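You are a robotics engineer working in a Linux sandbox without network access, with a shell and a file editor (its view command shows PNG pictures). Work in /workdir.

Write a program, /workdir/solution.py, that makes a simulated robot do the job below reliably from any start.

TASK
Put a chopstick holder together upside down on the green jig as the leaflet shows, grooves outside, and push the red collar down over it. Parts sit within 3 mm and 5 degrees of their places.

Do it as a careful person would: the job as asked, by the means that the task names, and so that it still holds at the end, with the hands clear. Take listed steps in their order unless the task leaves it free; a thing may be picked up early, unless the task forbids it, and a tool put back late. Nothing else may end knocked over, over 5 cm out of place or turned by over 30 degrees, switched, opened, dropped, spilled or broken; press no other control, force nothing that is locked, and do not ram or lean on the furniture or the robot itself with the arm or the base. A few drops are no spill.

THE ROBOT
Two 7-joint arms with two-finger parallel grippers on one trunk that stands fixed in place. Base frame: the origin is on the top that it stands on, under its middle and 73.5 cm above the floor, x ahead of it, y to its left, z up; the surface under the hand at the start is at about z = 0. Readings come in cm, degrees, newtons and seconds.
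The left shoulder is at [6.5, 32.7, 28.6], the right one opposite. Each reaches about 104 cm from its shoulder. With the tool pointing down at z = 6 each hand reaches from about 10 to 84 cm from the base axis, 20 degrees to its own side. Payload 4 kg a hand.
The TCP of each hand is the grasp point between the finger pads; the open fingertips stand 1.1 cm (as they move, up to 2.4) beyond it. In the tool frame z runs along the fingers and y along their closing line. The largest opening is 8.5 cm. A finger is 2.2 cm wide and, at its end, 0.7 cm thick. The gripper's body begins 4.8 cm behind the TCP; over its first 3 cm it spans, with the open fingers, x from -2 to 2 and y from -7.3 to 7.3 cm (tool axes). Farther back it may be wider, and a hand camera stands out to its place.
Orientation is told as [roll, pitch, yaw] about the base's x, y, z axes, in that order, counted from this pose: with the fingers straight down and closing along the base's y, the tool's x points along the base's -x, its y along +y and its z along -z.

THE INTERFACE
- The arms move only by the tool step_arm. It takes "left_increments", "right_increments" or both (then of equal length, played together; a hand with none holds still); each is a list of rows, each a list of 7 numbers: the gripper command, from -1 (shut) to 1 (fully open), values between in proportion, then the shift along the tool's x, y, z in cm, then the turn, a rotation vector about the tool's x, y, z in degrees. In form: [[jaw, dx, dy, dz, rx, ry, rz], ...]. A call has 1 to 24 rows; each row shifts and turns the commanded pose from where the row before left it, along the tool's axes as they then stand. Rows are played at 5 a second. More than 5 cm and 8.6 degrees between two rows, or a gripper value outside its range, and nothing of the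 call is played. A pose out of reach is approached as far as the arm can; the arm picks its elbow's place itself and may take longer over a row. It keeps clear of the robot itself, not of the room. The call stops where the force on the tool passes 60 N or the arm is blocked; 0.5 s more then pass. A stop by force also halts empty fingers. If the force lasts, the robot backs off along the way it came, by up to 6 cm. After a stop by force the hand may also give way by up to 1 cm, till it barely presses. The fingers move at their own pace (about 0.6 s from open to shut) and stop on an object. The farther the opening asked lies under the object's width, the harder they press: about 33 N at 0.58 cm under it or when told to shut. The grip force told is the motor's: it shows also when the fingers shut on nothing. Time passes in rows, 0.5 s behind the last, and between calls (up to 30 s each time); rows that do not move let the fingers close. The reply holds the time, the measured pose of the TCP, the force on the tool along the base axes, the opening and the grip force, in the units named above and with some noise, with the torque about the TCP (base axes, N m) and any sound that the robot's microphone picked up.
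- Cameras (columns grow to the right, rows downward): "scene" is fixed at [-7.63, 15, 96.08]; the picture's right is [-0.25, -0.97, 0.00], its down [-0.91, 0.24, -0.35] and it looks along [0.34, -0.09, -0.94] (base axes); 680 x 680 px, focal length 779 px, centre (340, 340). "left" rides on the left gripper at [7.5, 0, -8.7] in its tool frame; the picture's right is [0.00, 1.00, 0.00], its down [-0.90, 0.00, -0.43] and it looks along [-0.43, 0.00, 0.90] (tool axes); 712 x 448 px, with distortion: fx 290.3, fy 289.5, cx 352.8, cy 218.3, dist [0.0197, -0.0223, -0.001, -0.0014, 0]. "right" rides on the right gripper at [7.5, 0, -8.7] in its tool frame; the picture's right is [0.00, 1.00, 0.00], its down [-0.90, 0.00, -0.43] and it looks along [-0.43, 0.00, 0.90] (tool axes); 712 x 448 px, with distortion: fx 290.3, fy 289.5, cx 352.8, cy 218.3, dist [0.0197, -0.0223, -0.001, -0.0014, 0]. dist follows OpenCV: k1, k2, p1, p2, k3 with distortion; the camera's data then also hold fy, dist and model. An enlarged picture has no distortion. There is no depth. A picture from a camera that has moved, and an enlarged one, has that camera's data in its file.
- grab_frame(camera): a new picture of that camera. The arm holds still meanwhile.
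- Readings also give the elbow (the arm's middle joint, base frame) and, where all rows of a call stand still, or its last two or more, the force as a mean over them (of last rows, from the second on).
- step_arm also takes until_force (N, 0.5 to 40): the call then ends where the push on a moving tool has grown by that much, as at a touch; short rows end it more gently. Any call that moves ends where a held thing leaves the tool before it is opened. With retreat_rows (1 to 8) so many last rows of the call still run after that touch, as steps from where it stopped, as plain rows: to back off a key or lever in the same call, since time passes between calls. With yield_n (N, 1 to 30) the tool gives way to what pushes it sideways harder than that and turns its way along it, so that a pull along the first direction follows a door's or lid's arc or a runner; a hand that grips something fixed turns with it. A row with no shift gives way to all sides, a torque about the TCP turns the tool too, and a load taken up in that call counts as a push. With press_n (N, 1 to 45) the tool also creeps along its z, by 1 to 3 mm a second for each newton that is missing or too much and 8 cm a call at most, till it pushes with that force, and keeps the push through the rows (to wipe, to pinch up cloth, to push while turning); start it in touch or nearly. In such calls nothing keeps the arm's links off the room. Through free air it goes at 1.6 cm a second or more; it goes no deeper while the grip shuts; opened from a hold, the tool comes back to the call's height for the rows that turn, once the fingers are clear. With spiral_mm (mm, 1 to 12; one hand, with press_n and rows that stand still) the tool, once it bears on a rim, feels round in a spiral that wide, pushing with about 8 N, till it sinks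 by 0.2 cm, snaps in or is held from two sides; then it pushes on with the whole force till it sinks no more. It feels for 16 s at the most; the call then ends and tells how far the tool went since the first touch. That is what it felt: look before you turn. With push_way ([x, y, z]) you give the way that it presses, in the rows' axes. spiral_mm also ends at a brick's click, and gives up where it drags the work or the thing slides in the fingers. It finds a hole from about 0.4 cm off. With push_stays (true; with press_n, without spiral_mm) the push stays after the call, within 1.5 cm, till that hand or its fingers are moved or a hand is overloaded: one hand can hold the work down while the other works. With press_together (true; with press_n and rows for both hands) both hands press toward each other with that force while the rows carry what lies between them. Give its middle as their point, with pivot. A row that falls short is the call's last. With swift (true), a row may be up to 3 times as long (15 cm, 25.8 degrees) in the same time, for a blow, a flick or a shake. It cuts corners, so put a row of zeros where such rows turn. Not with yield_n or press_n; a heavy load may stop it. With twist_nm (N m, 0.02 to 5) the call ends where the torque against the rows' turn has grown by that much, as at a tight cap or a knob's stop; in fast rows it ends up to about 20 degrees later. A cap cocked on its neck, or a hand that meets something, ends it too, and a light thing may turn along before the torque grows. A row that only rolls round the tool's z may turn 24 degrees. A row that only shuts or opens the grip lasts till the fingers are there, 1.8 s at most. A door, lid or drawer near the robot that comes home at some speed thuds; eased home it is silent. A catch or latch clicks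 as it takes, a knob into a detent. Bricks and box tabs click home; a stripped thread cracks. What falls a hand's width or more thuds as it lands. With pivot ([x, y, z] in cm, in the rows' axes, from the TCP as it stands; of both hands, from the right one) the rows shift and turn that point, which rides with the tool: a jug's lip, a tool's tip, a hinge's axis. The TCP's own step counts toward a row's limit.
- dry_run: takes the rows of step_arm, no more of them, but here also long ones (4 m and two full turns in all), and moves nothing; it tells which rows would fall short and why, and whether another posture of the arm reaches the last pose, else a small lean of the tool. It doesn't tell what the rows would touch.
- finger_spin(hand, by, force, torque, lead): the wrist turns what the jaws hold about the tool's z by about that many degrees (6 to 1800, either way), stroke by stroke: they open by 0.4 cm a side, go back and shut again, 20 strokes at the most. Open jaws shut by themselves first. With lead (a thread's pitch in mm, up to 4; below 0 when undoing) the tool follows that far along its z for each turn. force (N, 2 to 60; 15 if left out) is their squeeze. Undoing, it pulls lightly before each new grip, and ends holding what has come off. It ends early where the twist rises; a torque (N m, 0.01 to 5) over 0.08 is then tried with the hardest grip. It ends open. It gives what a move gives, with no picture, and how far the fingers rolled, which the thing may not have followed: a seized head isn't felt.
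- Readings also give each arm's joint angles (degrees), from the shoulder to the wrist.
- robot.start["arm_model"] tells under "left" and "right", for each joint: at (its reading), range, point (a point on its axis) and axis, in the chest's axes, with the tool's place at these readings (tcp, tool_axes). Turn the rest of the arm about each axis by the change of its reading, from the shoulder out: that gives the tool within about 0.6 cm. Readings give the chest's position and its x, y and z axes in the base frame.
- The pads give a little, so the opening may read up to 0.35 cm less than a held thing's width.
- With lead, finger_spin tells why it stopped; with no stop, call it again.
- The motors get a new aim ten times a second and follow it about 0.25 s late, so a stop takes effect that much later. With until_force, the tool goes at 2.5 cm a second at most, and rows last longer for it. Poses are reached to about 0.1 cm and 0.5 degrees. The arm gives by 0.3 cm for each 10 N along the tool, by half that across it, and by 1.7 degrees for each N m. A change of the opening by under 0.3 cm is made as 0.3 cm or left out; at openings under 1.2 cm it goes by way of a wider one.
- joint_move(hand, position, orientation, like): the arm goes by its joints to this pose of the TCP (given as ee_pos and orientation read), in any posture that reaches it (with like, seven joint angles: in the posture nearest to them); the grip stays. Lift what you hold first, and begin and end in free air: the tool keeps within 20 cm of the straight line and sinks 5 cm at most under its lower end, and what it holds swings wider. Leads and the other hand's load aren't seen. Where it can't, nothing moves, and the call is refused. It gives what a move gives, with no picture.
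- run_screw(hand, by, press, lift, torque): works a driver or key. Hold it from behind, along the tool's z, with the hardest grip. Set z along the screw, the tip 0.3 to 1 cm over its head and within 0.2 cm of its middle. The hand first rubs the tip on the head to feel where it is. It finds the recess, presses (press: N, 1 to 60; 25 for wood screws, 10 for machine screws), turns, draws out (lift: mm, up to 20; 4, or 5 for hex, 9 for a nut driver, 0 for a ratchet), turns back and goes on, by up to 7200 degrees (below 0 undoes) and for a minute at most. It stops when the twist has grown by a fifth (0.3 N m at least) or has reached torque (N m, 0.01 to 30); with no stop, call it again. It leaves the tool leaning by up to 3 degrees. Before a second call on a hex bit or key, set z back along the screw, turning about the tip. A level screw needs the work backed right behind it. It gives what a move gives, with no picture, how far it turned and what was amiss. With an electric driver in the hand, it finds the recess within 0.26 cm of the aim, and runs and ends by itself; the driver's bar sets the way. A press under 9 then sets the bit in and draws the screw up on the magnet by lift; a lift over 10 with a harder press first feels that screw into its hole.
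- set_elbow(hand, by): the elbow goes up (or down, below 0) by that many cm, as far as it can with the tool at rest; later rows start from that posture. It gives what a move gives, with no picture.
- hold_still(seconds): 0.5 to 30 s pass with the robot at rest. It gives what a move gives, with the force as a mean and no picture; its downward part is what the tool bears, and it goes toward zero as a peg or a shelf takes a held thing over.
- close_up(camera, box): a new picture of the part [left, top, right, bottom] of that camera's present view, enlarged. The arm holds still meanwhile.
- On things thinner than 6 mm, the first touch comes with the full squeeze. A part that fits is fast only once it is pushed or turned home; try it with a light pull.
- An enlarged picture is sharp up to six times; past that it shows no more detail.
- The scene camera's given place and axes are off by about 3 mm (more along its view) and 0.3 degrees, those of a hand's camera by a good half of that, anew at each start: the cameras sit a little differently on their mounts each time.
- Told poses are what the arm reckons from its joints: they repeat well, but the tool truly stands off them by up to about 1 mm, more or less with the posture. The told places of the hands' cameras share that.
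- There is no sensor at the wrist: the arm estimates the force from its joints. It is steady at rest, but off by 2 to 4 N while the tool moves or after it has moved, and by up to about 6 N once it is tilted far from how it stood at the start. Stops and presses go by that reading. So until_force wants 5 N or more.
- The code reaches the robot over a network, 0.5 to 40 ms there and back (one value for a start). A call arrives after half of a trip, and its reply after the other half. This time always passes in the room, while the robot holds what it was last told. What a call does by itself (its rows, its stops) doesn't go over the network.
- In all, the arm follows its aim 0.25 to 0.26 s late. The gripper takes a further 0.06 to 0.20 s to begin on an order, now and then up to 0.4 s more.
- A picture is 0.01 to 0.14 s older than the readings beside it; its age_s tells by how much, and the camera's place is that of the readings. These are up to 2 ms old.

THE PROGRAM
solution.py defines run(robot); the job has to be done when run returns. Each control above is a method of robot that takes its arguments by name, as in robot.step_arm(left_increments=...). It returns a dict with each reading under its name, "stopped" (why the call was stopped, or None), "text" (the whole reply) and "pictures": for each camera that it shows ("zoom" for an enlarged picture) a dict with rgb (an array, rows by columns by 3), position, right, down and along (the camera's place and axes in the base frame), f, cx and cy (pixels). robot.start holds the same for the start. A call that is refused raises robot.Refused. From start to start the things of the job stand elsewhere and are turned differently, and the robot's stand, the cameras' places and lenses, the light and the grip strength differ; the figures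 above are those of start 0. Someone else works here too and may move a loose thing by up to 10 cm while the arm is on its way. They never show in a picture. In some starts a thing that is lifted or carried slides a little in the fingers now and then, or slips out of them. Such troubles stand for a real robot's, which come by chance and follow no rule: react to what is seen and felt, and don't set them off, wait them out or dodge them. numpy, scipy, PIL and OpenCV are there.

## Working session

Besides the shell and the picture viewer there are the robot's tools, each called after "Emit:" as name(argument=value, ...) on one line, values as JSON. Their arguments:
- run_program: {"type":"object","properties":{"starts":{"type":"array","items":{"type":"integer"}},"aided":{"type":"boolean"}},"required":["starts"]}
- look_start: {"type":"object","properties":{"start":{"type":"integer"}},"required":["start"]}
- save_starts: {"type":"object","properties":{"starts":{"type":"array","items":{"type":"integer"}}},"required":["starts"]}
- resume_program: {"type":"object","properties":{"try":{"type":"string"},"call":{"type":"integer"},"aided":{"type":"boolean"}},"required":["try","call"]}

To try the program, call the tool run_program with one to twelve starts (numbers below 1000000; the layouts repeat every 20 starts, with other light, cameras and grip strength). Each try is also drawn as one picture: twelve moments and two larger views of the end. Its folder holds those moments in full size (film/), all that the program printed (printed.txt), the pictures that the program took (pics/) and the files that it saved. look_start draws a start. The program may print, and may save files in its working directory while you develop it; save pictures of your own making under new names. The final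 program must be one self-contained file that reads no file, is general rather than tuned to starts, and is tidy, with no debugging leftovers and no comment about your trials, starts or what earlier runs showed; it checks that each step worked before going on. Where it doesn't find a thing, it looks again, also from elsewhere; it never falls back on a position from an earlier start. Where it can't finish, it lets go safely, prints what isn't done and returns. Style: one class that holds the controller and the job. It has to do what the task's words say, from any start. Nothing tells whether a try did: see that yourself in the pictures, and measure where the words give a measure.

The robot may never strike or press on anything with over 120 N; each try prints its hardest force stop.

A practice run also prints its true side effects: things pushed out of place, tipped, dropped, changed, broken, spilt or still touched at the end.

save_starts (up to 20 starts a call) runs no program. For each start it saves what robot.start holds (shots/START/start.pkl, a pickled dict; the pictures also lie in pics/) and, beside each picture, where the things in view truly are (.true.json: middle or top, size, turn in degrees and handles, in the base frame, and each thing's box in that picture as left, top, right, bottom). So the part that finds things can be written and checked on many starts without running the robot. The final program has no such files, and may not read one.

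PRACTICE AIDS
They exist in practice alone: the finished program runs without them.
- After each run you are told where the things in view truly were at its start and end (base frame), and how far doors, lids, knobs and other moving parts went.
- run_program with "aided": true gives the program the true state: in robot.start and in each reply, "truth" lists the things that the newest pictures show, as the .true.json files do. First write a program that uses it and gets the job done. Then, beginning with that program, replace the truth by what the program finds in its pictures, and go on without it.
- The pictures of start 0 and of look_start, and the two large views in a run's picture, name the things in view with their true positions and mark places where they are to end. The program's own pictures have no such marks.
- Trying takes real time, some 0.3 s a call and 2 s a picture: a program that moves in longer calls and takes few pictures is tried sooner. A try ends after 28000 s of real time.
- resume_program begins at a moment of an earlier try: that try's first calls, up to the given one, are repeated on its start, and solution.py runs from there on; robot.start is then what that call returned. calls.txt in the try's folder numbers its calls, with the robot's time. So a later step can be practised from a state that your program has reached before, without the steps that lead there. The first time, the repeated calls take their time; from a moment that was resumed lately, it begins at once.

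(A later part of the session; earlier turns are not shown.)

```bash
cd /workdir && ls && cat build.sh && wc -l src/*.py
```

```text
__pycache__
base.py
build.sh
ed.py
ev.sh
fit.py
keep_013.py
kin.py
leaf.py
lg.sh
log.txt
mj.py
mj2.py
mj3.py
mont.py
off.py
pics
proto.py
proto2.py
protobase.py
rec.sh
runs
shots
show.py
solution.py
src
src_014
src_018
src_024
start0
t1.py
t10.py
t11.py
t12.py
t13.py
t14.py
t15.py
t16.py
t17.py
t18.py
t19.py
t2.py
t20.py
t21.py
t22.py
t23.py
t24.py
t25.py
t26.py
t27.py
t28.py
t29.py
t3.py
t30.py
t31.py
t32.py
t33.py
t34.py
t35.py
t36.py
t37.py
t4.py
t5.py
t6.py
t7.py
t8.py
t9.py
tri.py
v
#!/bin/bash
cd /workdir; cat src/1_geo.py src/2_vis.py src/3_ctl.py src/4_job.py ${@} > solution.py; python3 -m py_compile solution.py && wc -l solution.py
  211 src/1_geo.py
  288 src/2_vis.py
  256 src/3_ctl.py
  525 src/4_job.py
   75 src/dev.py
   37 src/dev_collect.py
   23 src/dev_deep.py
   17 src/dev_drop.py
   23 src/dev_falls.py
   18 src/dev_fallset.py
   32 src/dev_resume.py
    8 src/dev_room.py
 1513 total
```

```bash
cd /workdir && cat src/1_geo.py src/2_vis.py
```

```text
"""Puts a chopstick holder together on its jig and pushes the collar down over it.

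Lengths are in cm and angles in degrees. A pose is a 4 x 4 matrix. Things are found by
laying edge models of them over the pictures of the two hand cameras.
"""
from contextlib import suppress
from itertools import product
from types import SimpleNamespace as Record

import cv2
import numpy as np
from numpy.linalg import inv, norm
from scipy.ndimage import grey_closing, grey_opening, uniform_filter
from scipy.spatial import ConvexHull, KDTree
from scipy.spatial.distance import cdist
from scipy.spatial.transform import Rotation


# ---------------------------------------------------------------------------- geometry

def shift(x=0.0, y=0.0, z=0.0):
    pose = np.eye(4)
    pose[:3, 3] = x, y, z
    return pose


def turn(x=0.0, y=0.0, z=0.0):
    """The turn with this rotation vector."""
    pose = np.eye(4)
    pose[:3, :3] = cv2.Rodrigues(np.radians([x, y, z]))[0]
    return pose


def nudge(vector):
    return shift(*vector[:3]) @ turn(*vector[3:])


def offset(start, end):
    """The shift and the rotation vector that lead from one pose to another, in the axes of the first."""
    step = inv(start) @ end
    return np.r_[step[:3, 3], Rotation.from_matrix(step[:3, :3]).as_rotvec(degrees=True)]


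def carry(pose, points):
    return np.asarray(points) @ pose[:3, :3].T + pose[:3, 3]


def raised(pose, height):
    return shift(z=max(0.0, height - pose[2, 3])) @ pose


def square(half, z):
    return np.array([[half, half, z], [-half, half, z], [-half, -half, z], [half, -half, z]], float)


def box(xs, ys, zs):
    return np.array(list(product(xs, ys, zs)), float)


def block(*sizes):
    """Points all through a block that stands on the table, from half its length, half its width and its height."""
    xs, ys = (np.linspace(-half, half, round(4 * half) + 1) for half in sizes[:2])
    return box(xs, ys, np.linspace(0, sizes[2], int(sizes[2] / 2) + 2))


def ring(corners):
    return list(zip(corners, np.roll(corners, -1, axis=0)))


def solid(*corners):
    """The bounding planes of a convex body."""
    return np.unique(ConvexHull(np.vstack(corners)).equations.round(6), axis=0)


def walls(*squares):
    """The four convex walls of a square frame whose cross-section runs through these squares."""
    return [solid(*[corners[[i, (i + 1) % 4]] for corners in squares]) for i in range(4)]


def placed(solids, pose):
    back = inv(pose)
    return [planes @ back for planes in solids]


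def hidden(points, eye, solids):
    """Which points have one of the solids between them and the eye."""
    covered = np.zeros(len(points), bool)
    for planes in solids:
        height = points @ planes[:, :3].T + planes[:, 3] + 0.01
        slope = (eye - points) @ planes[:, :3].T
        cut = -height / np.where(abs(slope) < 1e-9, 1e-9, slope)
        covered |= np.where(slope < 0, cut, 0).max(1).clip(0) < np.where(slope < 0, 1, cut).min(1)
    return covered


def clearance(points, solids):
    return min((points @ planes[:, :3].T + planes[:, 3]).max(1).min() for planes in solids)


def sampled(edges, spacing, least):
    """Points along the edges with their directions, weighted so that a long edge does not outvote the rest."""
    points, directions, weights = [], [], []
    for a, b in edges:
        length = norm(b - a)
        count = max(least, round(length / spacing))
        points += [a + (b - a) * (i + 0.5) / count for i in range(count)]
        directions += [(b - a) / length] * count
        weights += [np.sqrt(min(length, 3.0) / count)] * count
    return Record(points=np.array(points), directions=np.array(directions), weights=np.array(weights))


POINT = sampled([box([0], [0], (-0.1, 0.1))], 1, 1)


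def shape(name, edges, outline, faces, tint, solids, middle, width=None, foot=None, skin=None):
    """A thing's model: all its edges for measuring; its plainest edges, lines on its faces and its tint for finding it.

    A tint is log(red / green) and log(green / blue), less those of the table; it is given for cool and for warm light.
    """
    return Record(name=name, edges=sampled(edges, 0.35, 3), outline=sampled(outline, 1.4, 1), faces=sampled(faces, 3.5, 1),
                  skin=sampled(skin or faces, 2, 1), tint=np.array(tint), solids=solids, middle=shift(z=middle), width=width, foot=foot, grooved=bool(foot))


# ---------------------------------------------------------------------------- the things

BOARD_TOP, RIM_TOP, CORE_TOP, PIN_TOP = 1.8, 3.8, 11.7, 12.7
FLOOR_THICKNESS, COLLAR_THICKNESS = 0.5, 1.6
SIDE_LENGTH, SIDE_LEAN, SEAT_RADIUS = 11.8, 2.87, 3.22
SIDE_TOP = BOARD_TOP + SIDE_LENGTH
COLLAR_SEAT = 9.65


def jig_shape():
    """Origin on the table under the pin."""
    core, foot = square(2.425, CORE_TOP), square(2.925, BOARD_TOP)
    rim, base, mouth = square(5.175, RIM_TOP), square(5.175, BOARD_TOP), square(3.74, RIM_TOP)
    edges = ring(core) + ring(rim) + ring(base) + ring(mouth) + list(zip(core, foot)) + list(zip(rim, base))
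    solids = [solid(core, foot)] + walls(rim, base, mouth, square(3.48, 3.53), square(3.57, BOARD_TOP))
    return shape('jig', edges, ring(core) + ring(rim) + ring(square(8, BOARD_TOP)), ring(square(4.4, RIM_TOP)),
                 ((-0.4, 0.02), (-0.2, 0.15)), solids, 6)


def floor_shape():
    """Origin in the middle of its underside."""
    top, bottom = square(2.36, FLOOR_THICKNESS), square(2.38, 0)
    hole = np.array([carry(turn(z=angle), [0.55, 0, FLOOR_THICKNESS]) for angle in range(0, 360, 45)])
    return shape('floor', ring(top) + ring(bottom) + ring(hole), ring(top) + ring(hole[::2]), ring(square(1.4, 0.5)),
                 ((-0.1, 0.03), (0.15, 0.25)), [solid(top, bottom)], FLOOR_THICKNESS / 2, width=4.8)


def side_shape(name, foot, top, notch, notch_bottom, tint):
    """Origin in the middle of its foot, x out of the grooved face, z towards the notched end."""
    deep = SIDE_LENGTH - 0.88
    half = [(foot - 0.8, 0), (foot, 0), (top, SIDE_LENGTH), (notch, SIDE_LENGTH), (notch_bottom, deep)]
    line = np.array([(0, y, z) for y, z in half] + [(0, -y, z) for y, z in half[::-1]], float)
    front, back = line + (0.3, 0, 0), line - (0.3, 0, 0)
    edges = ring(front)[:-1] + ring(back)[:-1] + list(zip(front, back))[1:-1]
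    faces = [box([0], [y], (3.5, 10.5)) for y in (0.9 - top, 0, top - 0.9)]
    solids = [solid(front[part], back[part]) for part in ([1, 4, 5, 8], [1, 2, 3, 4], [5, 6, 7, 8])]
    return shape(name, edges, ring(front)[1:-2] + ring(back)[1:-2], faces, tint, solids, SIDE_LENGTH / 2, 0.6, 2 * foot,
                 [box([0], [y], (0, 11.6)) for y in (0.6 - top, 0, top - 0.6)])


def collar_shape():
    """Origin in the middle of its underside, x along the handles."""
    half = [(4.48, -4.48), (4.48, -1.1), (7.78, -1.1), (7.78, 1.1), (4.48, 1.1), (4.48, 4.48)]
    bottom = np.array([(x, y, 0) for x, y in half] + [(-x, -y, 0) for x, y in half], float)
    top = bottom + (0, 0, COLLAR_THICKNESS)
    bore, throat, mouth = square(3.03, COLLAR_THICKNESS), square(3.08, 0.44), square(3.44, 0)
    edges = ring(top) + ring(bottom) + ring(bore) + ring(throat) + ring(mouth)
    solids = walls(square(4.48, 0), square(4.48, COLLAR_THICKNESS), bore, throat, mouth)
    solids += [solid(top[part], bottom[part]) for part in (slice(1, 5), slice(7, 11))]
    faces = ring(square(3.75, COLLAR_THICKNESS)) + [box((4.5 * sign, 7.5 * sign), [0], [COLLAR_THICKNESS]) for sign in (1, -1)]
    return shape('collar', edges, ring(top) + ring(bore), faces, ((0.5, 0.05), (0.75, 0.2)), solids, COLLAR_THICKNESS / 2, width=2.2)


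JIG, FLOOR, COLLAR = jig_shape(), floor_shape(), collar_shape()
COLLAR_TURNED_OVER = shift(z=COLLAR_THICKNESS) @ turn(x=180)
NARROW = side_shape('narrow side', 2.92, 2.33, 1.31, 0.93, ((0.03, 0.13), (0.21, 0.3)))
WIDE = side_shape('wide side', 3.52, 2.92, 1.63, 1.215, ((0.25, 0.41), (0.43, 0.57)))

# What the parts are laid out on: a stretch of rack under each side and a pedestal under the floor.
RACK, PEDESTAL = [block(3, 5.5, 1.2), block(1.55, 5.3, 3.4)], [block(1.1, 1.1, 1.6)]
STANDS = {FLOOR.name: (1.6, PEDESTAL), NARROW.name: (1.2, RACK), WIDE.name: (1.2, RACK), COLLAR.name: (0, [])}


# ---------------------------------------------------------------------------- the hand

DOWN = turn(y=180)
FULL_GAP = 8.5


def fingertip(gap):
    """How far the fingertips stand beyond the TCP at this opening."""
    return 5.384 * np.sqrt(1 - ((gap / 2 - 0.5) / 5.715) ** 2) - 2.963


def finger_solids(gap):
    """The two fingers and the palm, in the tool's frame."""
    tip, inner = fingertip(gap), gap / 2
    solids = [solid(box((-3.8, 3.8), (-4.3, 4.3), (-7.5, -30)))]
    for sign in (1, -1):
        pad = box((-1.15, 1.15), (sign * inner, sign * (inner + 0.8)), (tip, tip - 4))
        link = box((-1.4, 1.4), (sign * (inner + 0.5), sign * (inner + 1.9)), (tip - 2.2, tip - 4))
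        knuckle = box((-2, 2), (sign * 0.8, sign * (inner / 2 + 5.2)), (-5, -8))
        solids += [solid(pad, link), solid(link[1::2], knuckle)]
    return solids


CAMERA_BODY = solid(box((3, 10.5), (-3, 3), (-7, -15)))
MAST_AND_ARM_FEET = [block(5.7, 4, 12) + (1.7, 0, 0), block(4.5, 4.5, 32) + (6, 33, 0), block(4.5, 4.5, 32) + (6, -33, 0)]


# ---------------------------------------------------------------------------- vision

def make_view(picture, hand, screens):
    """A picture made ready for measuring; screens are the solids that ride with its camera."""
    rgb, focal = picture['rgb'], picture['f']
    matrix = np.array([[focal, 0, picture['cx'] - 0.5], [0, picture.get('fy', focal), picture['cy'] - 0.5], [0, 0, 1]])
    if picture.get('dist') is not None:
        maps = cv2.initUndistortRectifyMap(matrix, np.asarray(picture['dist']), None, matrix, rgb.shape[1::-1], cv2.CV_32F)
        rgb = cv2.remap(rgb, *maps, cv2.INTER_CUBIC, borderMode=cv2.BORDER_REPLICATE)
    told = shift(*picture['position'])
    told[:3, :3] = Rotation.from_matrix(np.c_[picture['right'], picture['down'], picture['along']]).as_matrix()
    image = cv2.GaussianBlur(16 * np.sqrt(rgb.astype(np.float32) + 4), (0, 0), 0.9)
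    dx, dy = (cv2.Sobel(image, cv2.CV_32F, i, 1 - i) / 8 for i in (1, 0))
    strongest = np.hypot(dx, dy).argmax(2)[..., None]
    dx, dy = (np.take_along_axis(d, strongest, 2)[..., 0] for d in (dx, dy))
    view = Record(hand=hand, image=image, dx=dx, dy=dy, grain=max(0.3, np.percentile(np.hypot(dx, dy), 35)),
                  matrix=matrix, told=told, eye=told, screens=screens, nearness={}, interest=np.ones_like(dx),
                  tolerance=2.0 if picture.get('dist') is None else 1.2)
    view.blind = blind_spots(view)
    return view


def project(view, points, eye=None):
    image = carry(inv(view.eye if eye is None else eye), points) @ view.matrix.T
    return image[:, :2] / image[:, 2:].clip(0.1)


def in_sight(view, points, screens):
    pixels = project(view, points)
    inside = (pixels > 4).all(1) & (pixels < np.array(view.image.shape[1::-1]) - 5).all(1)
    return inside & ~hidden(points, view.eye[:3, 3], view.screens + screens)


def blind_spots(view):
    """The pixels that show the camera's own hand, and the picture's border."""
    height, width = view.dx.shape
    grid = np.stack(np.meshgrid(np.arange(2, width, 4), np.arange(2, height, 4), 1), -1)
    rays = carry(view.eye, 30 * grid.reshape(-1, 3) @ inv(view.matrix).T)
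    blind = np.uint8(hidden(rays, view.eye[:3, 3], view.screens)).reshape(grid.shape[:2])
    blind = cv2.resize(blind, (width, height), interpolation=cv2.INTER_NEAREST) > 0
    blind[[0, -1]] = blind[:, [0, -1]] = True
    return blind


def nearness(view, reach):
    """For eight edge directions, how much nearer than by chance each pixel lies to such an edge."""
    if reach not in view.nearness:
        edges = cv2.Canny(*[(d * 32).astype(np.int16) for d in (view.dx, view.dy)],
                          2.5 * 32 * view.grain, 4 * 32 * view.grain, L2gradient=True) > 0
        heading = np.arctan2(view.dx, -view.dy) * 8 / np.pi
        maps = []
        for k in range(8):
            alike = edges & (abs((heading - k + 4) % 8 - 4) < 0.9)
            near = (1 - cv2.distanceTransform(np.uint8(~alike), cv2.DIST_L2, 3) / reach).clip(0)
            maps.append(near - cv2.blur(near, (8 * reach + 1,) * 2))
        view.nearness[reach] = np.where(view.blind, np.nan, maps).astype(np.float16)
    return view.nearness[reach]


def changes(earlier, view):
    """How plainly each pixel of a view differs from an earlier view from the same place, from 0 to 1."""
    warp = view.matrix @ view.told[:3, :3].T @ earlier.told[:3, :3] @ inv(earlier.matrix)
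    ratio = np.log(view.image / cv2.warpPerspective(earlier.image, warp, view.dx.shape[::-1], borderMode=cv2.BORDER_REPLICATE))
    ratio = cv2.GaussianBlur(ratio - np.median(ratio, axis=(0, 1)), (0, 0), 1)
    return grey_closing(grey_opening(abs(ratio).max(2) / 0.03 - 0.5, 3), 7).clip(0, 1)


def likeness(view, tint):
    """How like a tint each pixel of a wide view is, weighted by the view's interest; in the same form as nearness."""
    chroma = -2 * np.diff(np.log(cv2.GaussianBlur(view.image, (0, 0), 1).clip(1)))
    chroma -= np.median(chroma[:200, 150:-150], axis=(0, 1))
    cool, span = tint[0], tint[1] - tint[0]
    nearest = cool + ((chroma - cool) @ span / (span @ span)).clip(0, 1)[..., None] * span
    like = np.exp(-(norm(chroma - nearest, axis=2) / (0.04 + 0.25 * norm(cool))) ** 2)
    return np.broadcast_to(np.where(view.blind, np.nan, np.float32(like * view.interest)), (8, *like.shape))


def rate(views, charts, marks, poses, shown=None):
    """The mean of each view's chart under the marks of a model, for each of many poses."""
    total, count = np.zeros(len(poses)), np.zeros(len(poses))
    for i, (view, chart) in enumerate(zip(views, charts)):
        keep = slice(None) if shown is None else shown[i]
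        points, directions = np.float32(marks.points[keep].T), np.float32(marks.directions[keep].T)
        weights, camera = np.float32(marks.weights[keep] ** 2), view.matrix @ inv(view.eye)[:3]
        for first in range(0, len(poses), 2000):
            batch = slice(first, first + 2000)
            rows = np.float32(camera @ poses[batch]).transpose(1, 0, 2)
            x, y, z = rows[..., :3] @ points + rows[..., 3:]
            dx, dy, dz = rows[..., :3] @ directions
            x, y = x / z.clip(0.1), y / z.clip(0.1)
            heading = np.int32(np.arctan2(dy - y * dz, dx - x * dz) * np.float32(8 / np.pi) + 8.5) & 7
            row, column = np.int32(y + 0.5).clip(0, chart.shape[1] - 1), np.int32(x + 0.5).clip(0, chart.shape[2] - 1)
            value = np.float32(chart[heading, row, column])
            total[batch] += np.nan_to_num(value) @ weights
            count[batch] += ~np.isnan(value) @ weights
    return total / (count + 0.1 * count.max() + 1e-9)


def nearest_edges(view, pixels, normals, reach):
    """The way from each pixel along its normal to the picture's likeliest edge, and whether there is one."""
    steps = np.arange(-reach - 1.5, reach + 1.6, 0.5)
    profile = 0
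    for aside in (-2, 0, 2):
        spots = pixels[:, None] + steps[:, None] * normals[:, None] + aside * (normals[:, None, ::-1] * (1, -1))
        profile = profile + cv2.remap(view.image, np.float32(spots), None, cv2.INTER_LINEAR, borderMode=cv2.BORDER_REPLICATE)
    slope = abs(profile[:, 2:] - profile[:, :-2]).max(2) / 3
    before, peak, after, steps = slope[:, :-2], slope[:, 1:-1], slope[:, 2:], steps[2:-2]
    merit = (peak > before) * (peak >= after) * (peak > 2.5 * view.grain) * peak.clip(0, 8) * np.exp(-(steps / reach) ** 2)
    best = np.arange(len(pixels)), merit.argmax(1)
    between = 0.25 * (after - before)[best] / (2 * peak - before - after)[best].clip(1e-6)
    return steps[best[1]] + between.clip(-0.25, 0.25), merit.max(1) > 0


def refine(views, thing, pose, pivot, slack, screens=(), lens_slack=()):
    """Lays a model's edges on those of the views.

    The pose may give by about slack, in the axes of the pivot; with lens_slack the camera's mount may give too.
    The result holds the pose, the change of the mount, how much of the model is in sight and the share of that which matches.
    """
    marks, slack = thing.edges, np.r_[slack, lens_slack]
    rest, change = inv(pivot) @ pose, np.zeros(len(slack))

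    def unpack(vector):
        return pivot @ nudge(vector[:6]) @ rest, nudge(vector[6:]) if len(lens_slack) else np.eye(4)

    def misfit(vector):
        where, lens = unpack(vector)
        points = carry(where, marks.points)
        return np.concatenate([((project(view, points[which], view.eye @ lens) - spots) * normals).sum(1)
                               for view, which, spots, normals in matches])

    for reach in (6, 4, 3, 2):
        pose, lens = unpack(change)
        points, ahead = carry(pose, marks.points), carry(pose, marks.points + 0.01 * marks.directions)
        matches, shown = [], np.zeros(len(points))
        for view in views:
            which = np.flatnonzero(in_sight(view, points, list(screens) + placed(thing.solids, pose)))
            if len(which):
                pixels = project(view, points[which], view.eye @ lens)
                along = project(view, ahead[which], view.eye @ lens) - pixels
                normals = along[:, ::-1] * (1, -1) / norm(along, axis=1, keepdims=True).clip(1e-9)
                way, found = nearest_edges(view, pixels, normals, reach)
                matches.append((view, which[found], (pixels + way[:, None] * normals)[found], normals[found]))
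                shown[which] += 1
        if shown.sum() < 20:
            return Record(pose=pose, lens=lens, share=0.0, seen=0.0)
        weights = np.concatenate([marks.weights[which] for _, which, _, _ in matches])
        for _ in range(3):
            error = misfit(change)
            slopes = np.array([(misfit(change + 1e-3 * unit) - error) / 1e-3 for unit in np.eye(len(change))]).T
            trust = weights / np.sqrt(1 + (error / (0.4 * reach)) ** 2)
            change = change - np.linalg.lstsq(np.r_[slopes * trust[:, None], np.diag(1 / slack)],
                                              np.r_[error * trust, change / slack], rcond=None)[0]
    pose, lens = unpack(change)
    share = (abs(misfit(change)) < views[0].tolerance) @ weights ** 2 / (shown @ marks.weights ** 2)
    return Record(pose=pose, lens=lens, share=share, seen=shown.mean() / len(views))


def climb(score, pose, pivot, spread, count):
    """The change of a pose, within the spread in the pivot's axes, that scores best.

    Random changes are tried in ever narrower rounds, each about the best of the round before.
    """
    random, best = np.random.default_rng(0), np.zeros((1, 6))
    for scale in 1, 0.4, 0.2, 0.1:
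        parents = np.r_[best, np.zeros((1, 6))]
        trials = np.r_[parents, random.choice(parents, count) + scale * random.uniform(-1, 1, (count, 6)) * spread]
        steps = np.tile(np.eye(4), (len(trials), 1, 1))
        steps[:, :3, :3] = Rotation.from_rotvec(trials[:, 3:], degrees=True).as_matrix()
        steps[:, :3, 3] = trials[:, :3]
        best = trials[score(pivot @ steps @ inv(pivot) @ pose).argsort()[-20:]]
    return nudge(best[-1])


def match(views, thing, pose, pivot, spread, screens=(), count=3000):
    """Measures a thing that is within the spread (in the pivot's axes) of a pose."""
    points = carry(pose, thing.edges.points)
    shown = [in_sight(view, points, list(screens) + placed(thing.solids, pose)) for view in views]
    charts = [nearness(view, 7) for view in views]
    moved = pivot @ climb(lambda poses: rate(views, charts, thing.edges, poses, shown), pose, pivot, spread, count)
    return refine(views, thing, moved @ inv(pivot) @ pose, moved, spread, screens)


def groove_contrast(views, side, pose):
    """How dark the darkest thin line across the face is that x points out of; None if that face is not seen."""
    grid = carry(pose, box([0.3], np.linspace(-1.8, 1.8, 13), np.arange(6, 10.3, 0.05)))
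    contrasts = []
    for view in views:
        sight = view.eye[:3, 3] - pose[:3, 3]
        if sight @ pose[:3, 0] > 0.12 * norm(sight) and in_sight(view, grid, []).mean() > 0.8:
            spots = np.float32(project(view, grid)).reshape(13, -1, 2)
            profile = np.median(cv2.remap(view.image, spots, None, cv2.INTER_LINEAR).sum(2), axis=0).clip(1)
            contrasts.append((1 - profile / grey_closing(profile, 25)).max())
    return max(contrasts, default=None)


def redness(views, thing, pose):
    """How bright a thing's faces are in the red channel."""
    points, values = carry(pose, thing.skin.points), []
    for view in views:
        columns, rows = np.int32(project(view, points[in_sight(view, points, placed(thing.solids, pose))])).T
        values += list(view.image[rows, columns, 0])
    return np.median(values or 0)


def grounded(thing, pose):
    """The pose, lifted as far as the thing would reach into the table."""
    return shift(z=max(0.0, -carry(pose, thing.edges.points)[:, 2].min())) @ pose


def rated(fit, views, tints, thing):
    """A fit with its thing, its middle and its merit, which counts edges, tint and how much of it is in sight."""
    fit.merit = fit.share * np.sqrt(rate(views, tints, thing.faces, fit.pose[None])[0]) * min(1, fit.seen / 0.36)
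    fit.thing, fit.pose = thing, grounded(thing, fit.pose)
    fit.middle = (fit.pose @ thing.middle)[:3, 3]
    return fit


def distinct(fits):
    """The fits, best first, without those that lie on a better one."""
    fits = sorted(fits, key=lambda fit: -fit.merit)
    return [fit for i, fit in enumerate(fits) if all(norm(fit.middle - better.middle) > 3 for better in fits[:i])]


def search(views, thing, attitudes, spread, screens=()):
    """Likely poses of a thing anywhere on the table, best first. Attitudes are the ways it may rest at the origin."""
    spots = box(np.arange(-4, 58, 0.6), np.arange(-46, 64, 0.6), [0])
    tints, edges = [likeness(view, thing.tint) for view in views], [nearness(view, 4) for view in views]
    places, poses, scores = {}, [], []
    for attitude in attitudes:
        height = round((attitude @ thing.middle)[2, 3])
        trials = np.tile(attitude, (len(spots), 1, 1))
        trials[:, :3, 3] += spots
        if height not in places:
            places[height] = rate(views, tints, thing.faces, trials).argsort()[-4000:]
        trials = trials[places[height]]
        score = np.sqrt(rate(views, tints, thing.faces, trials)) * rate(views, edges, thing.outline, trials)
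        likely = score.argsort()[-500:]
        poses.append(trials[likely])
        scores.append(score[likely])
    poses, scores = np.vstack(poses), np.concatenate(scores)
    middles, found = (poses @ thing.middle)[:, :3, 3], []
    for _ in range(7):
        best = scores.argmax()
        scores[norm(middles - middles[best], axis=1) < 2] = -1
        found.append(rated(match(views, thing, poses[best], shift(*middles[best]), spread, screens, 400), views, tints, thing))
    return distinct(found)


def hunt(views, thing, screens):
    """Likely poses of a thing that may have fallen any way up, tried about the places where its tint shows most."""
    tints, edges = [likeness(view, thing.tint) for view in views], [nearness(view, 7) for view in views]
    axes = np.arange(-4, 64), np.arange(-46, 64), np.arange(0.3, 11)
    spots = np.tile(np.eye(4), (len(box(*axes)), 1, 1))
    spots[:, :3, 3] = box(*axes)
    votes = rate(views, tints, POINT, spots).reshape([len(axis) for axis in axes])
    votes = uniform_filter(votes ** 3, 3, mode='constant').ravel()

    def score(poses):
        lowest = (poses[:, 2, :3] @ thing.outline.points.T).min(1) + poses[:, 2, 3]
        return rate(views, tints, thing.skin, poses) * (0.3 + rate(views, edges, thing.outline, poses)) * (lowest > -0.6)

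    found = []
    for _ in range(8):
        spot = spots[votes.argmax()]
        centre = spot @ climb(score, spot @ inv(thing.middle), spot, (4, 4, 3, 110, 110, 110), 15000)
        for pose in centre @ inv(thing.middle), centre @ turn(x=180) @ inv(thing.middle):
            if thing.grooved or pose[2, 2] >= 0:
                found.append(rated(match(views, thing, pose, centre, (0.8, 0.8, 0.8, 8, 8, 8), screens, 800), views, tints, thing))
        if max(fit.merit for fit in found) > 0.72:
            break
        votes[cdist(spots[:, :3, 3], [spot[:3, 3], *carry(pose, thing.skin.points)]).min(1) < 2.5] = 0
    return found


def calibrate(views, jig, screens=()):
    """Measures the jig and the camera's true mount together, from views all round it."""
    singles = [match([view], JIG, jig, jig, (0.9, 0.9, 0.4, 0.1, 0.1, 3), screens).pose for view in views]
    equations = np.vstack([np.c_[-view.eye[:3, :3], np.eye(3, 2)] for view in views])
    *mount, x, y = np.linalg.lstsq(equations, np.concatenate([pose[:3, 3] for pose in singles]), rcond=None)[0]
    jig = shift(x, y) @ turn(z=np.median([offset(np.eye(4), pose)[5] for pose in singles]))
    for view in views:
        view.eye = view.eye @ shift(*mount)
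    fit = refine(views, JIG, jig, jig, (1, 1, 0.02, 0.1, 0.1, 3), screens, lens_slack=np.full(6, 0.3))
    fit.lens = inv(views[0].told) @ views[0].eye @ fit.lens
    return fit
```

```bash
cd /workdir && cat src/3_ctl.py
```

```text
# ---------------------------------------------------------------------------- the robot and its job

SIDE_OF, OTHER = {'left': 1, 'right': -1}, {'left': 'right', 'right': 'left'}
PARKED = np.array([0.0, -30, 0, 48, 0, 110, 90])
SHOULDER = np.array([6.0, 33.0, 28.6])
CAMERA = shift(7.5, 0, -8.7) @ turn(y=-25.5) @ turn(z=90)
CAMERA_FOCAL, CAMERA_CENTRE, CAMERA_SIZE = 290.0, np.array([353, 218]), np.array([712, 448])
PIXELS_PER_CM = 28.0
TRAVEL_HEIGHT, LOOK_HEIGHT = 25.0, 19.0
CONVINCING_SHARE = 0.66
ATTEMPTS = 10

SIDE_SEAT = shift(SEAT_RADIUS, 0, BOARD_TOP) @ turn(y=-SIDE_LEAN)
STEPS = (('the floor', FLOOR, shift(z=CORE_TOP)),
         ('the left narrow side', NARROW, turn(z=90) @ SIDE_SEAT),
         ('the right narrow side', NARROW, turn(z=-90) @ SIDE_SEAT),
         ('the near wide side', WIDE, turn(z=180) @ SIDE_SEAT),
         ('the far wide side', WIDE, SIDE_SEAT),
         ('the collar', COLLAR, shift(z=COLLAR_SEAT) @ turn(z=90)))

# The collar's way over the sides' tops: shift towards the dipped corner, height over the tops, tilt about each axis.
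SCOOP = ((0.5, 1.8, 8.5), (0.5, 0.35, 8.5), (-0.25, 0.35, 8.5), (-0.25, 0.1, 4.2), (-0.22, -0.25, 0), (0, -0.8, 0))


class Assembler:
    """Drives one hand at a time while the other is parked. A step that fails raises RuntimeError."""

    def __init__(self, robot):
        self.robot, self.reading = robot, robot.start
        self.mishaps = RuntimeError, robot.Refused
        self.arms, self.chest = robot.start['arm_model'], np.array(robot.start['chest position'])
        self.parked = {hand: self.spine(hand, PARKED) for hand in SIDE_OF}
        self.hand = 'left'
        self.aim = {hand: self.measured(hand) for hand in SIDE_OF}
        self.opening = dict.fromkeys(SIDE_OF, FULL_GAP)
        self.loads = dict.fromkeys(SIDE_OF)
        self.lens = {}
        self.jig = None
        self.jig_from = {}
        self.first_survey, self.first_views = 0, {}
        self.failed_grasps = []
        self.stands = []
        self.homes = {}
        self.loose = []
        self.steps = [Record(name=name, thing=thing, seat=seat, plan=None, rest=None) for name, thing, seat in STEPS]

    @property
    def held(self):
        return self.loads[self.hand]

    @property
    def mounted(self):
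        return [step for step in self.steps if step.rest is not None]

    # ------------------------------------------------------------------------ arms

    def measured(self, hand=None):
        hand = hand or self.hand
        pose = shift(*self.reading[hand + '_ee_pos'])
        pose[:3, :3] = Rotation.from_euler('xyz', self.reading[hand + '_orientation'], degrees=True).as_matrix()
        return pose @ DOWN

    def gap(self):
        return float(np.clip(self.reading[self.hand + '_finger_gap'], 0, FULL_GAP))

    def forward(self, hand, joints):
        """The tool's pose at these joint angles, with a point on each joint's axis and the axes."""
        arm, link = self.arms[hand], shift(*self.chest)
        points, axes = [], []
        for point, axis, angle in zip(np.array(arm['point']), np.array(arm['axis']), joints - arm['at']):
            points.append(carry(link, point))
            axes.append(link[:3, :3] @ axis)
            link = link @ shift(*point) @ turn(*(axis * angle)) @ shift(*-point)
        tool = shift(*arm['tcp'])
        tool[:3, :3] = np.transpose(arm['tool_axes'])
        return link @ tool, np.array(points), np.array(axes)

    def spine(self, hand, joints):
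        """Points along an arm, from its foot to its palm."""
        tool, points, _ = self.forward(hand, joints)
        bends = [points[0] * (1, 1, 0), *points[1:], carry(tool, [0, 0, -8])]
        return np.vstack([np.linspace(a, b, 8) for a, b in zip(bends, bends[1:])])

    def posture(self, hand, pose):
        """The elbow-up joint angles for a pose, and their room from the limits and from the parked arm; negative if none."""
        sign, free = -SIDE_OF[hand], [0, 1, 3, 4, 5, 6]
        wrist = carry(pose, [0, 0, -31]) - SHOULDER * (1, -sign, 1)
        bearing, yaw = np.degrees([np.arctan2(wrist[1], wrist[0]), np.arctan2(-pose[0, 1], pose[1, 1])])
        joints = np.array([sign * bearing, 20, 0, 90, 0, 70, sign * (yaw - bearing + 180)])
        limits = np.array(self.arms[hand]['range'])
        limits[[1, 3], 0] = -22, 22
        for _ in range(25):
            tool, points, axes = self.forward(hand, joints)
            twist = Rotation.from_matrix(pose[:3, :3] @ tool[:3, :3].T).as_rotvec()
            error = np.r_[pose[:3, 3] - tool[:3, 3], 30 * twist]
            if norm(error) < 0.05:
                joints = (joints + 180) % 360 - 180
                apart = cdist(self.spine(hand, joints), self.parked[OTHER[hand]]).min()
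                return joints, min(*(joints - limits[:, 0]), *(limits[:, 1] - joints), 3 * (apart - 14))
            slopes = np.c_[np.cross(axes, tool[:3, 3] - points), 30 * axes][free]
            step = np.degrees(np.linalg.solve(slopes @ slopes.T + 4 * np.eye(6), slopes @ error))
            joints[free] += step * 20 / max(20, abs(step).max())
        return joints, -90.0

    def margin(self, hand, poses):
        """The least room that the joints have at these poses and above them; more than enough counts as enough."""
        least = 10.0
        for pose in poses + [raised(pose, TRAVEL_HEIGHT + 2) for pose in poses if pose[2, 3] < TRAVEL_HEIGHT]:
            least = min(least, self.posture(hand, pose)[1]) if least > 0 else least
        return least

    def take_reading(self, reading, aim):
        """Notes a move's outcome and tells whether it ran to its end."""
        self.reading = reading
        self.aim[self.hand] = self.measured() if reading['stopped'] else aim
        if self.held and self.gap() < self.held.width / 2:
            name, self.loads[self.hand] = self.held.thing.name, None
            raise RuntimeError(f'the {name} slipped out of the fingers')
        return not reading['stopped']

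    def play(self, poses, **options):
        for first in range(0, len(poses), 24):
            path = [self.aim[self.hand]] + poses[first:first + 24]
            jaw = 2 * self.opening[self.hand] / FULL_GAP - 1
            rows = [[float(jaw), *offset(a, b).tolist()] for a, b in zip(path, path[1:])]
            if not self.take_reading(self.robot.step_arm(**{self.hand + '_increments': rows}, **options), path[-1]):
                return False
        return True

    def line(self, target, step, via=()):
        poses = [self.aim[self.hand]]
        for end in *via, target:
            start, way = poses[-1], offset(poses[-1], end)
            count = int(max(1, np.ceil(norm(way[:3]) / step), np.ceil(norm(way[3:]) / min(8, 8 * step))))
            poses += [start @ nudge(way * (i + 1) / count) for i in range(count)]
        return poses[1:]

    def feel(self, target, force=7, step=0.4):
        """Moves straight to the target unless something is touched; tells whether it got there."""
        return self.play(self.line(target, step), until_force=force)

    def move(self, target, step=3.0, via=()):
        """Moves to the target in straight lines, through free air."""
        if not self.play(self.line(target, step, via)):
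            raise RuntimeError(f"the {self.hand} hand was stopped: {self.reading['stopped']}")
        self.confirm(target)

    def confirm(self, target):
        miss = offset(target, self.measured())
        if norm(miss[:3]) > 1 or norm(miss[3:]) > 3:
            self.aim[self.hand] = self.measured()
            raise RuntimeError(f'the {self.hand} hand did not reach its pose')

    def jaws(self, opening):
        self.opening[self.hand] = opening
        self.play([self.aim[self.hand]])

    def release(self, opening):
        self.loads[self.hand] = None
        self.jaws(min(opening, FULL_GAP))

    def swing(self, target, joints):
        """Goes to the target and its posture by the joints. A load goes the same way in steps, so that it never sinks."""
        if not self.held:
            angles = Rotation.from_matrix((target @ DOWN)[:3, :3]).as_euler('xyz', degrees=True)
            with suppress(self.robot.Refused):
                self.take_reading(self.robot.joint_move(hand=self.hand, position=target[:3, 3].tolist(),
                                                        orientation=angles.tolist(), like=joints.tolist()), target)
                return self.confirm(target)
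        height = min(self.aim[self.hand][2, 3], target[2, 3])
        postures = np.linspace(self.reading[self.hand + '_joint angles'], joints, 7)[1:-1]
        self.move(target, via=[raised(self.forward(self.hand, posture)[0], height) for posture in postures])

    def travel(self, target, height=TRAVEL_HEIGHT):
        """Goes to the target above everything on the table, by the joints unless it is close by."""
        here, over = self.aim[self.hand], raised(target, height)
        joints, margin = self.posture(self.hand, over)
        if margin < 0:
            raise RuntimeError(f'the pose is out of reach of the {self.hand} hand')
        near = abs(joints - self.reading[self.hand + '_joint angles']).max() < 35
        if near and not self.held and min(here[2, 3], target[2, 3]) > LOOK_HEIGHT - 1:
            return self.move(target)
        self.rise(height)
        if near:
            self.move(over)
        else:
            self.swing(over, joints)
        if target[2, 3] < height:
            self.move(target)

    def rise(self, height):
        if self.aim[self.hand][2, 3] < height - 0.5:
            self.move(raised(self.aim[self.hand], height))

    def park(self):
        rest = self.forward(self.hand, PARKED)[0]
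        if norm(offset(rest, self.aim[self.hand])) > 1:
            self.rise(TRAVEL_HEIGHT + 5)
            self.swing(rest, PARKED)

    def use(self, hand):
        """Makes way for this hand and makes it the working one."""
        if hand != self.hand:
            self.park()
            self.hand = hand

    # ------------------------------------------------------------------------ cameras

    def picture(self, points=None):
        """A view from the working hand at rest, enlarged around the points if there are any."""
        self.take_reading(self.robot.hold_still(seconds=0.5), self.aim[self.hand])
        if points is None:
            picture = self.robot.grab_frame(camera=self.hand)['pictures'][self.hand]
        else:
            rays = carry(inv(self.measured() @ CAMERA), points)
            pixels = (rays[:, :2] / rays[:, 2:].clip(1) * CAMERA_FOCAL + CAMERA_CENTRE).clip(0, CAMERA_SIZE)
            least = CAMERA_FOCAL / (PIXELS_PER_CM * rays[:, 2].mean())
            size = CAMERA_SIZE * min(0.9, max(least, *(np.ptp(pixels, axis=0) + 40) / CAMERA_SIZE))
            corner = ((pixels.min(0) + pixels.max(0) - size) / 2).clip(0, CAMERA_SIZE - size)
            frame = [int(value) for value in (*corner, *(corner + size))]
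            picture = self.robot.close_up(camera=self.hand, box=frame)['pictures']['zoom']
        view = make_view(picture, self.hand, placed(finger_solids(self.gap()), self.measured()))
        view.eye = view.told @ self.lens.get(self.hand, np.eye(4))
        return view

    def survey(self, number):
        """Takes wide pictures of the whole table from one of three sets of places; they come keyed by their place."""
        ahead, aside = ((28, 0), (33, 7), (30, -7))[number % 3]
        views = {}
        for hand in sorted(SIDE_OF, key=lambda name: name != self.hand):
            self.use(hand)
            self.jaws(FULL_GAP)
            for out, pitch in (32, 20), (32, -8), (8, -8), (8, 20):
                pose = shift(ahead, 8 + SIDE_OF[hand] * out + aside, 36) @ turn(y=pitch) @ DOWN
                if self.margin(hand, [pose]) > 0:
                    self.travel(pose)
                    views[hand, ahead, out, pitch] = self.picture()
        return views

    @staticmethod
    def lookouts(thing, pose, grasp):
        """Two places, with the tool turned as for the grasp, from which the camera sees the thing past the fingers."""
        points = carry(pose, thing.edges.points)
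        target = grasp.copy()
        target[:3, 3] = np.average(points, axis=0, weights=1 + points[:, 2] - points[:, 2].min())
        back = max((LOOK_HEIGHT - target[2, 3]) / max(0.6, -grasp[2, 2]), 12)
        return [target @ shift(0.2 * back - 5.8, aside, -back) for aside in (-5, 5)]

    def look(self, thing, pose, grasp):
        views = []
        for lookout in self.lookouts(thing, pose, grasp):
            self.travel(lookout)
            views.append(self.picture(carry(pose, thing.edges.points)))
        return views
```

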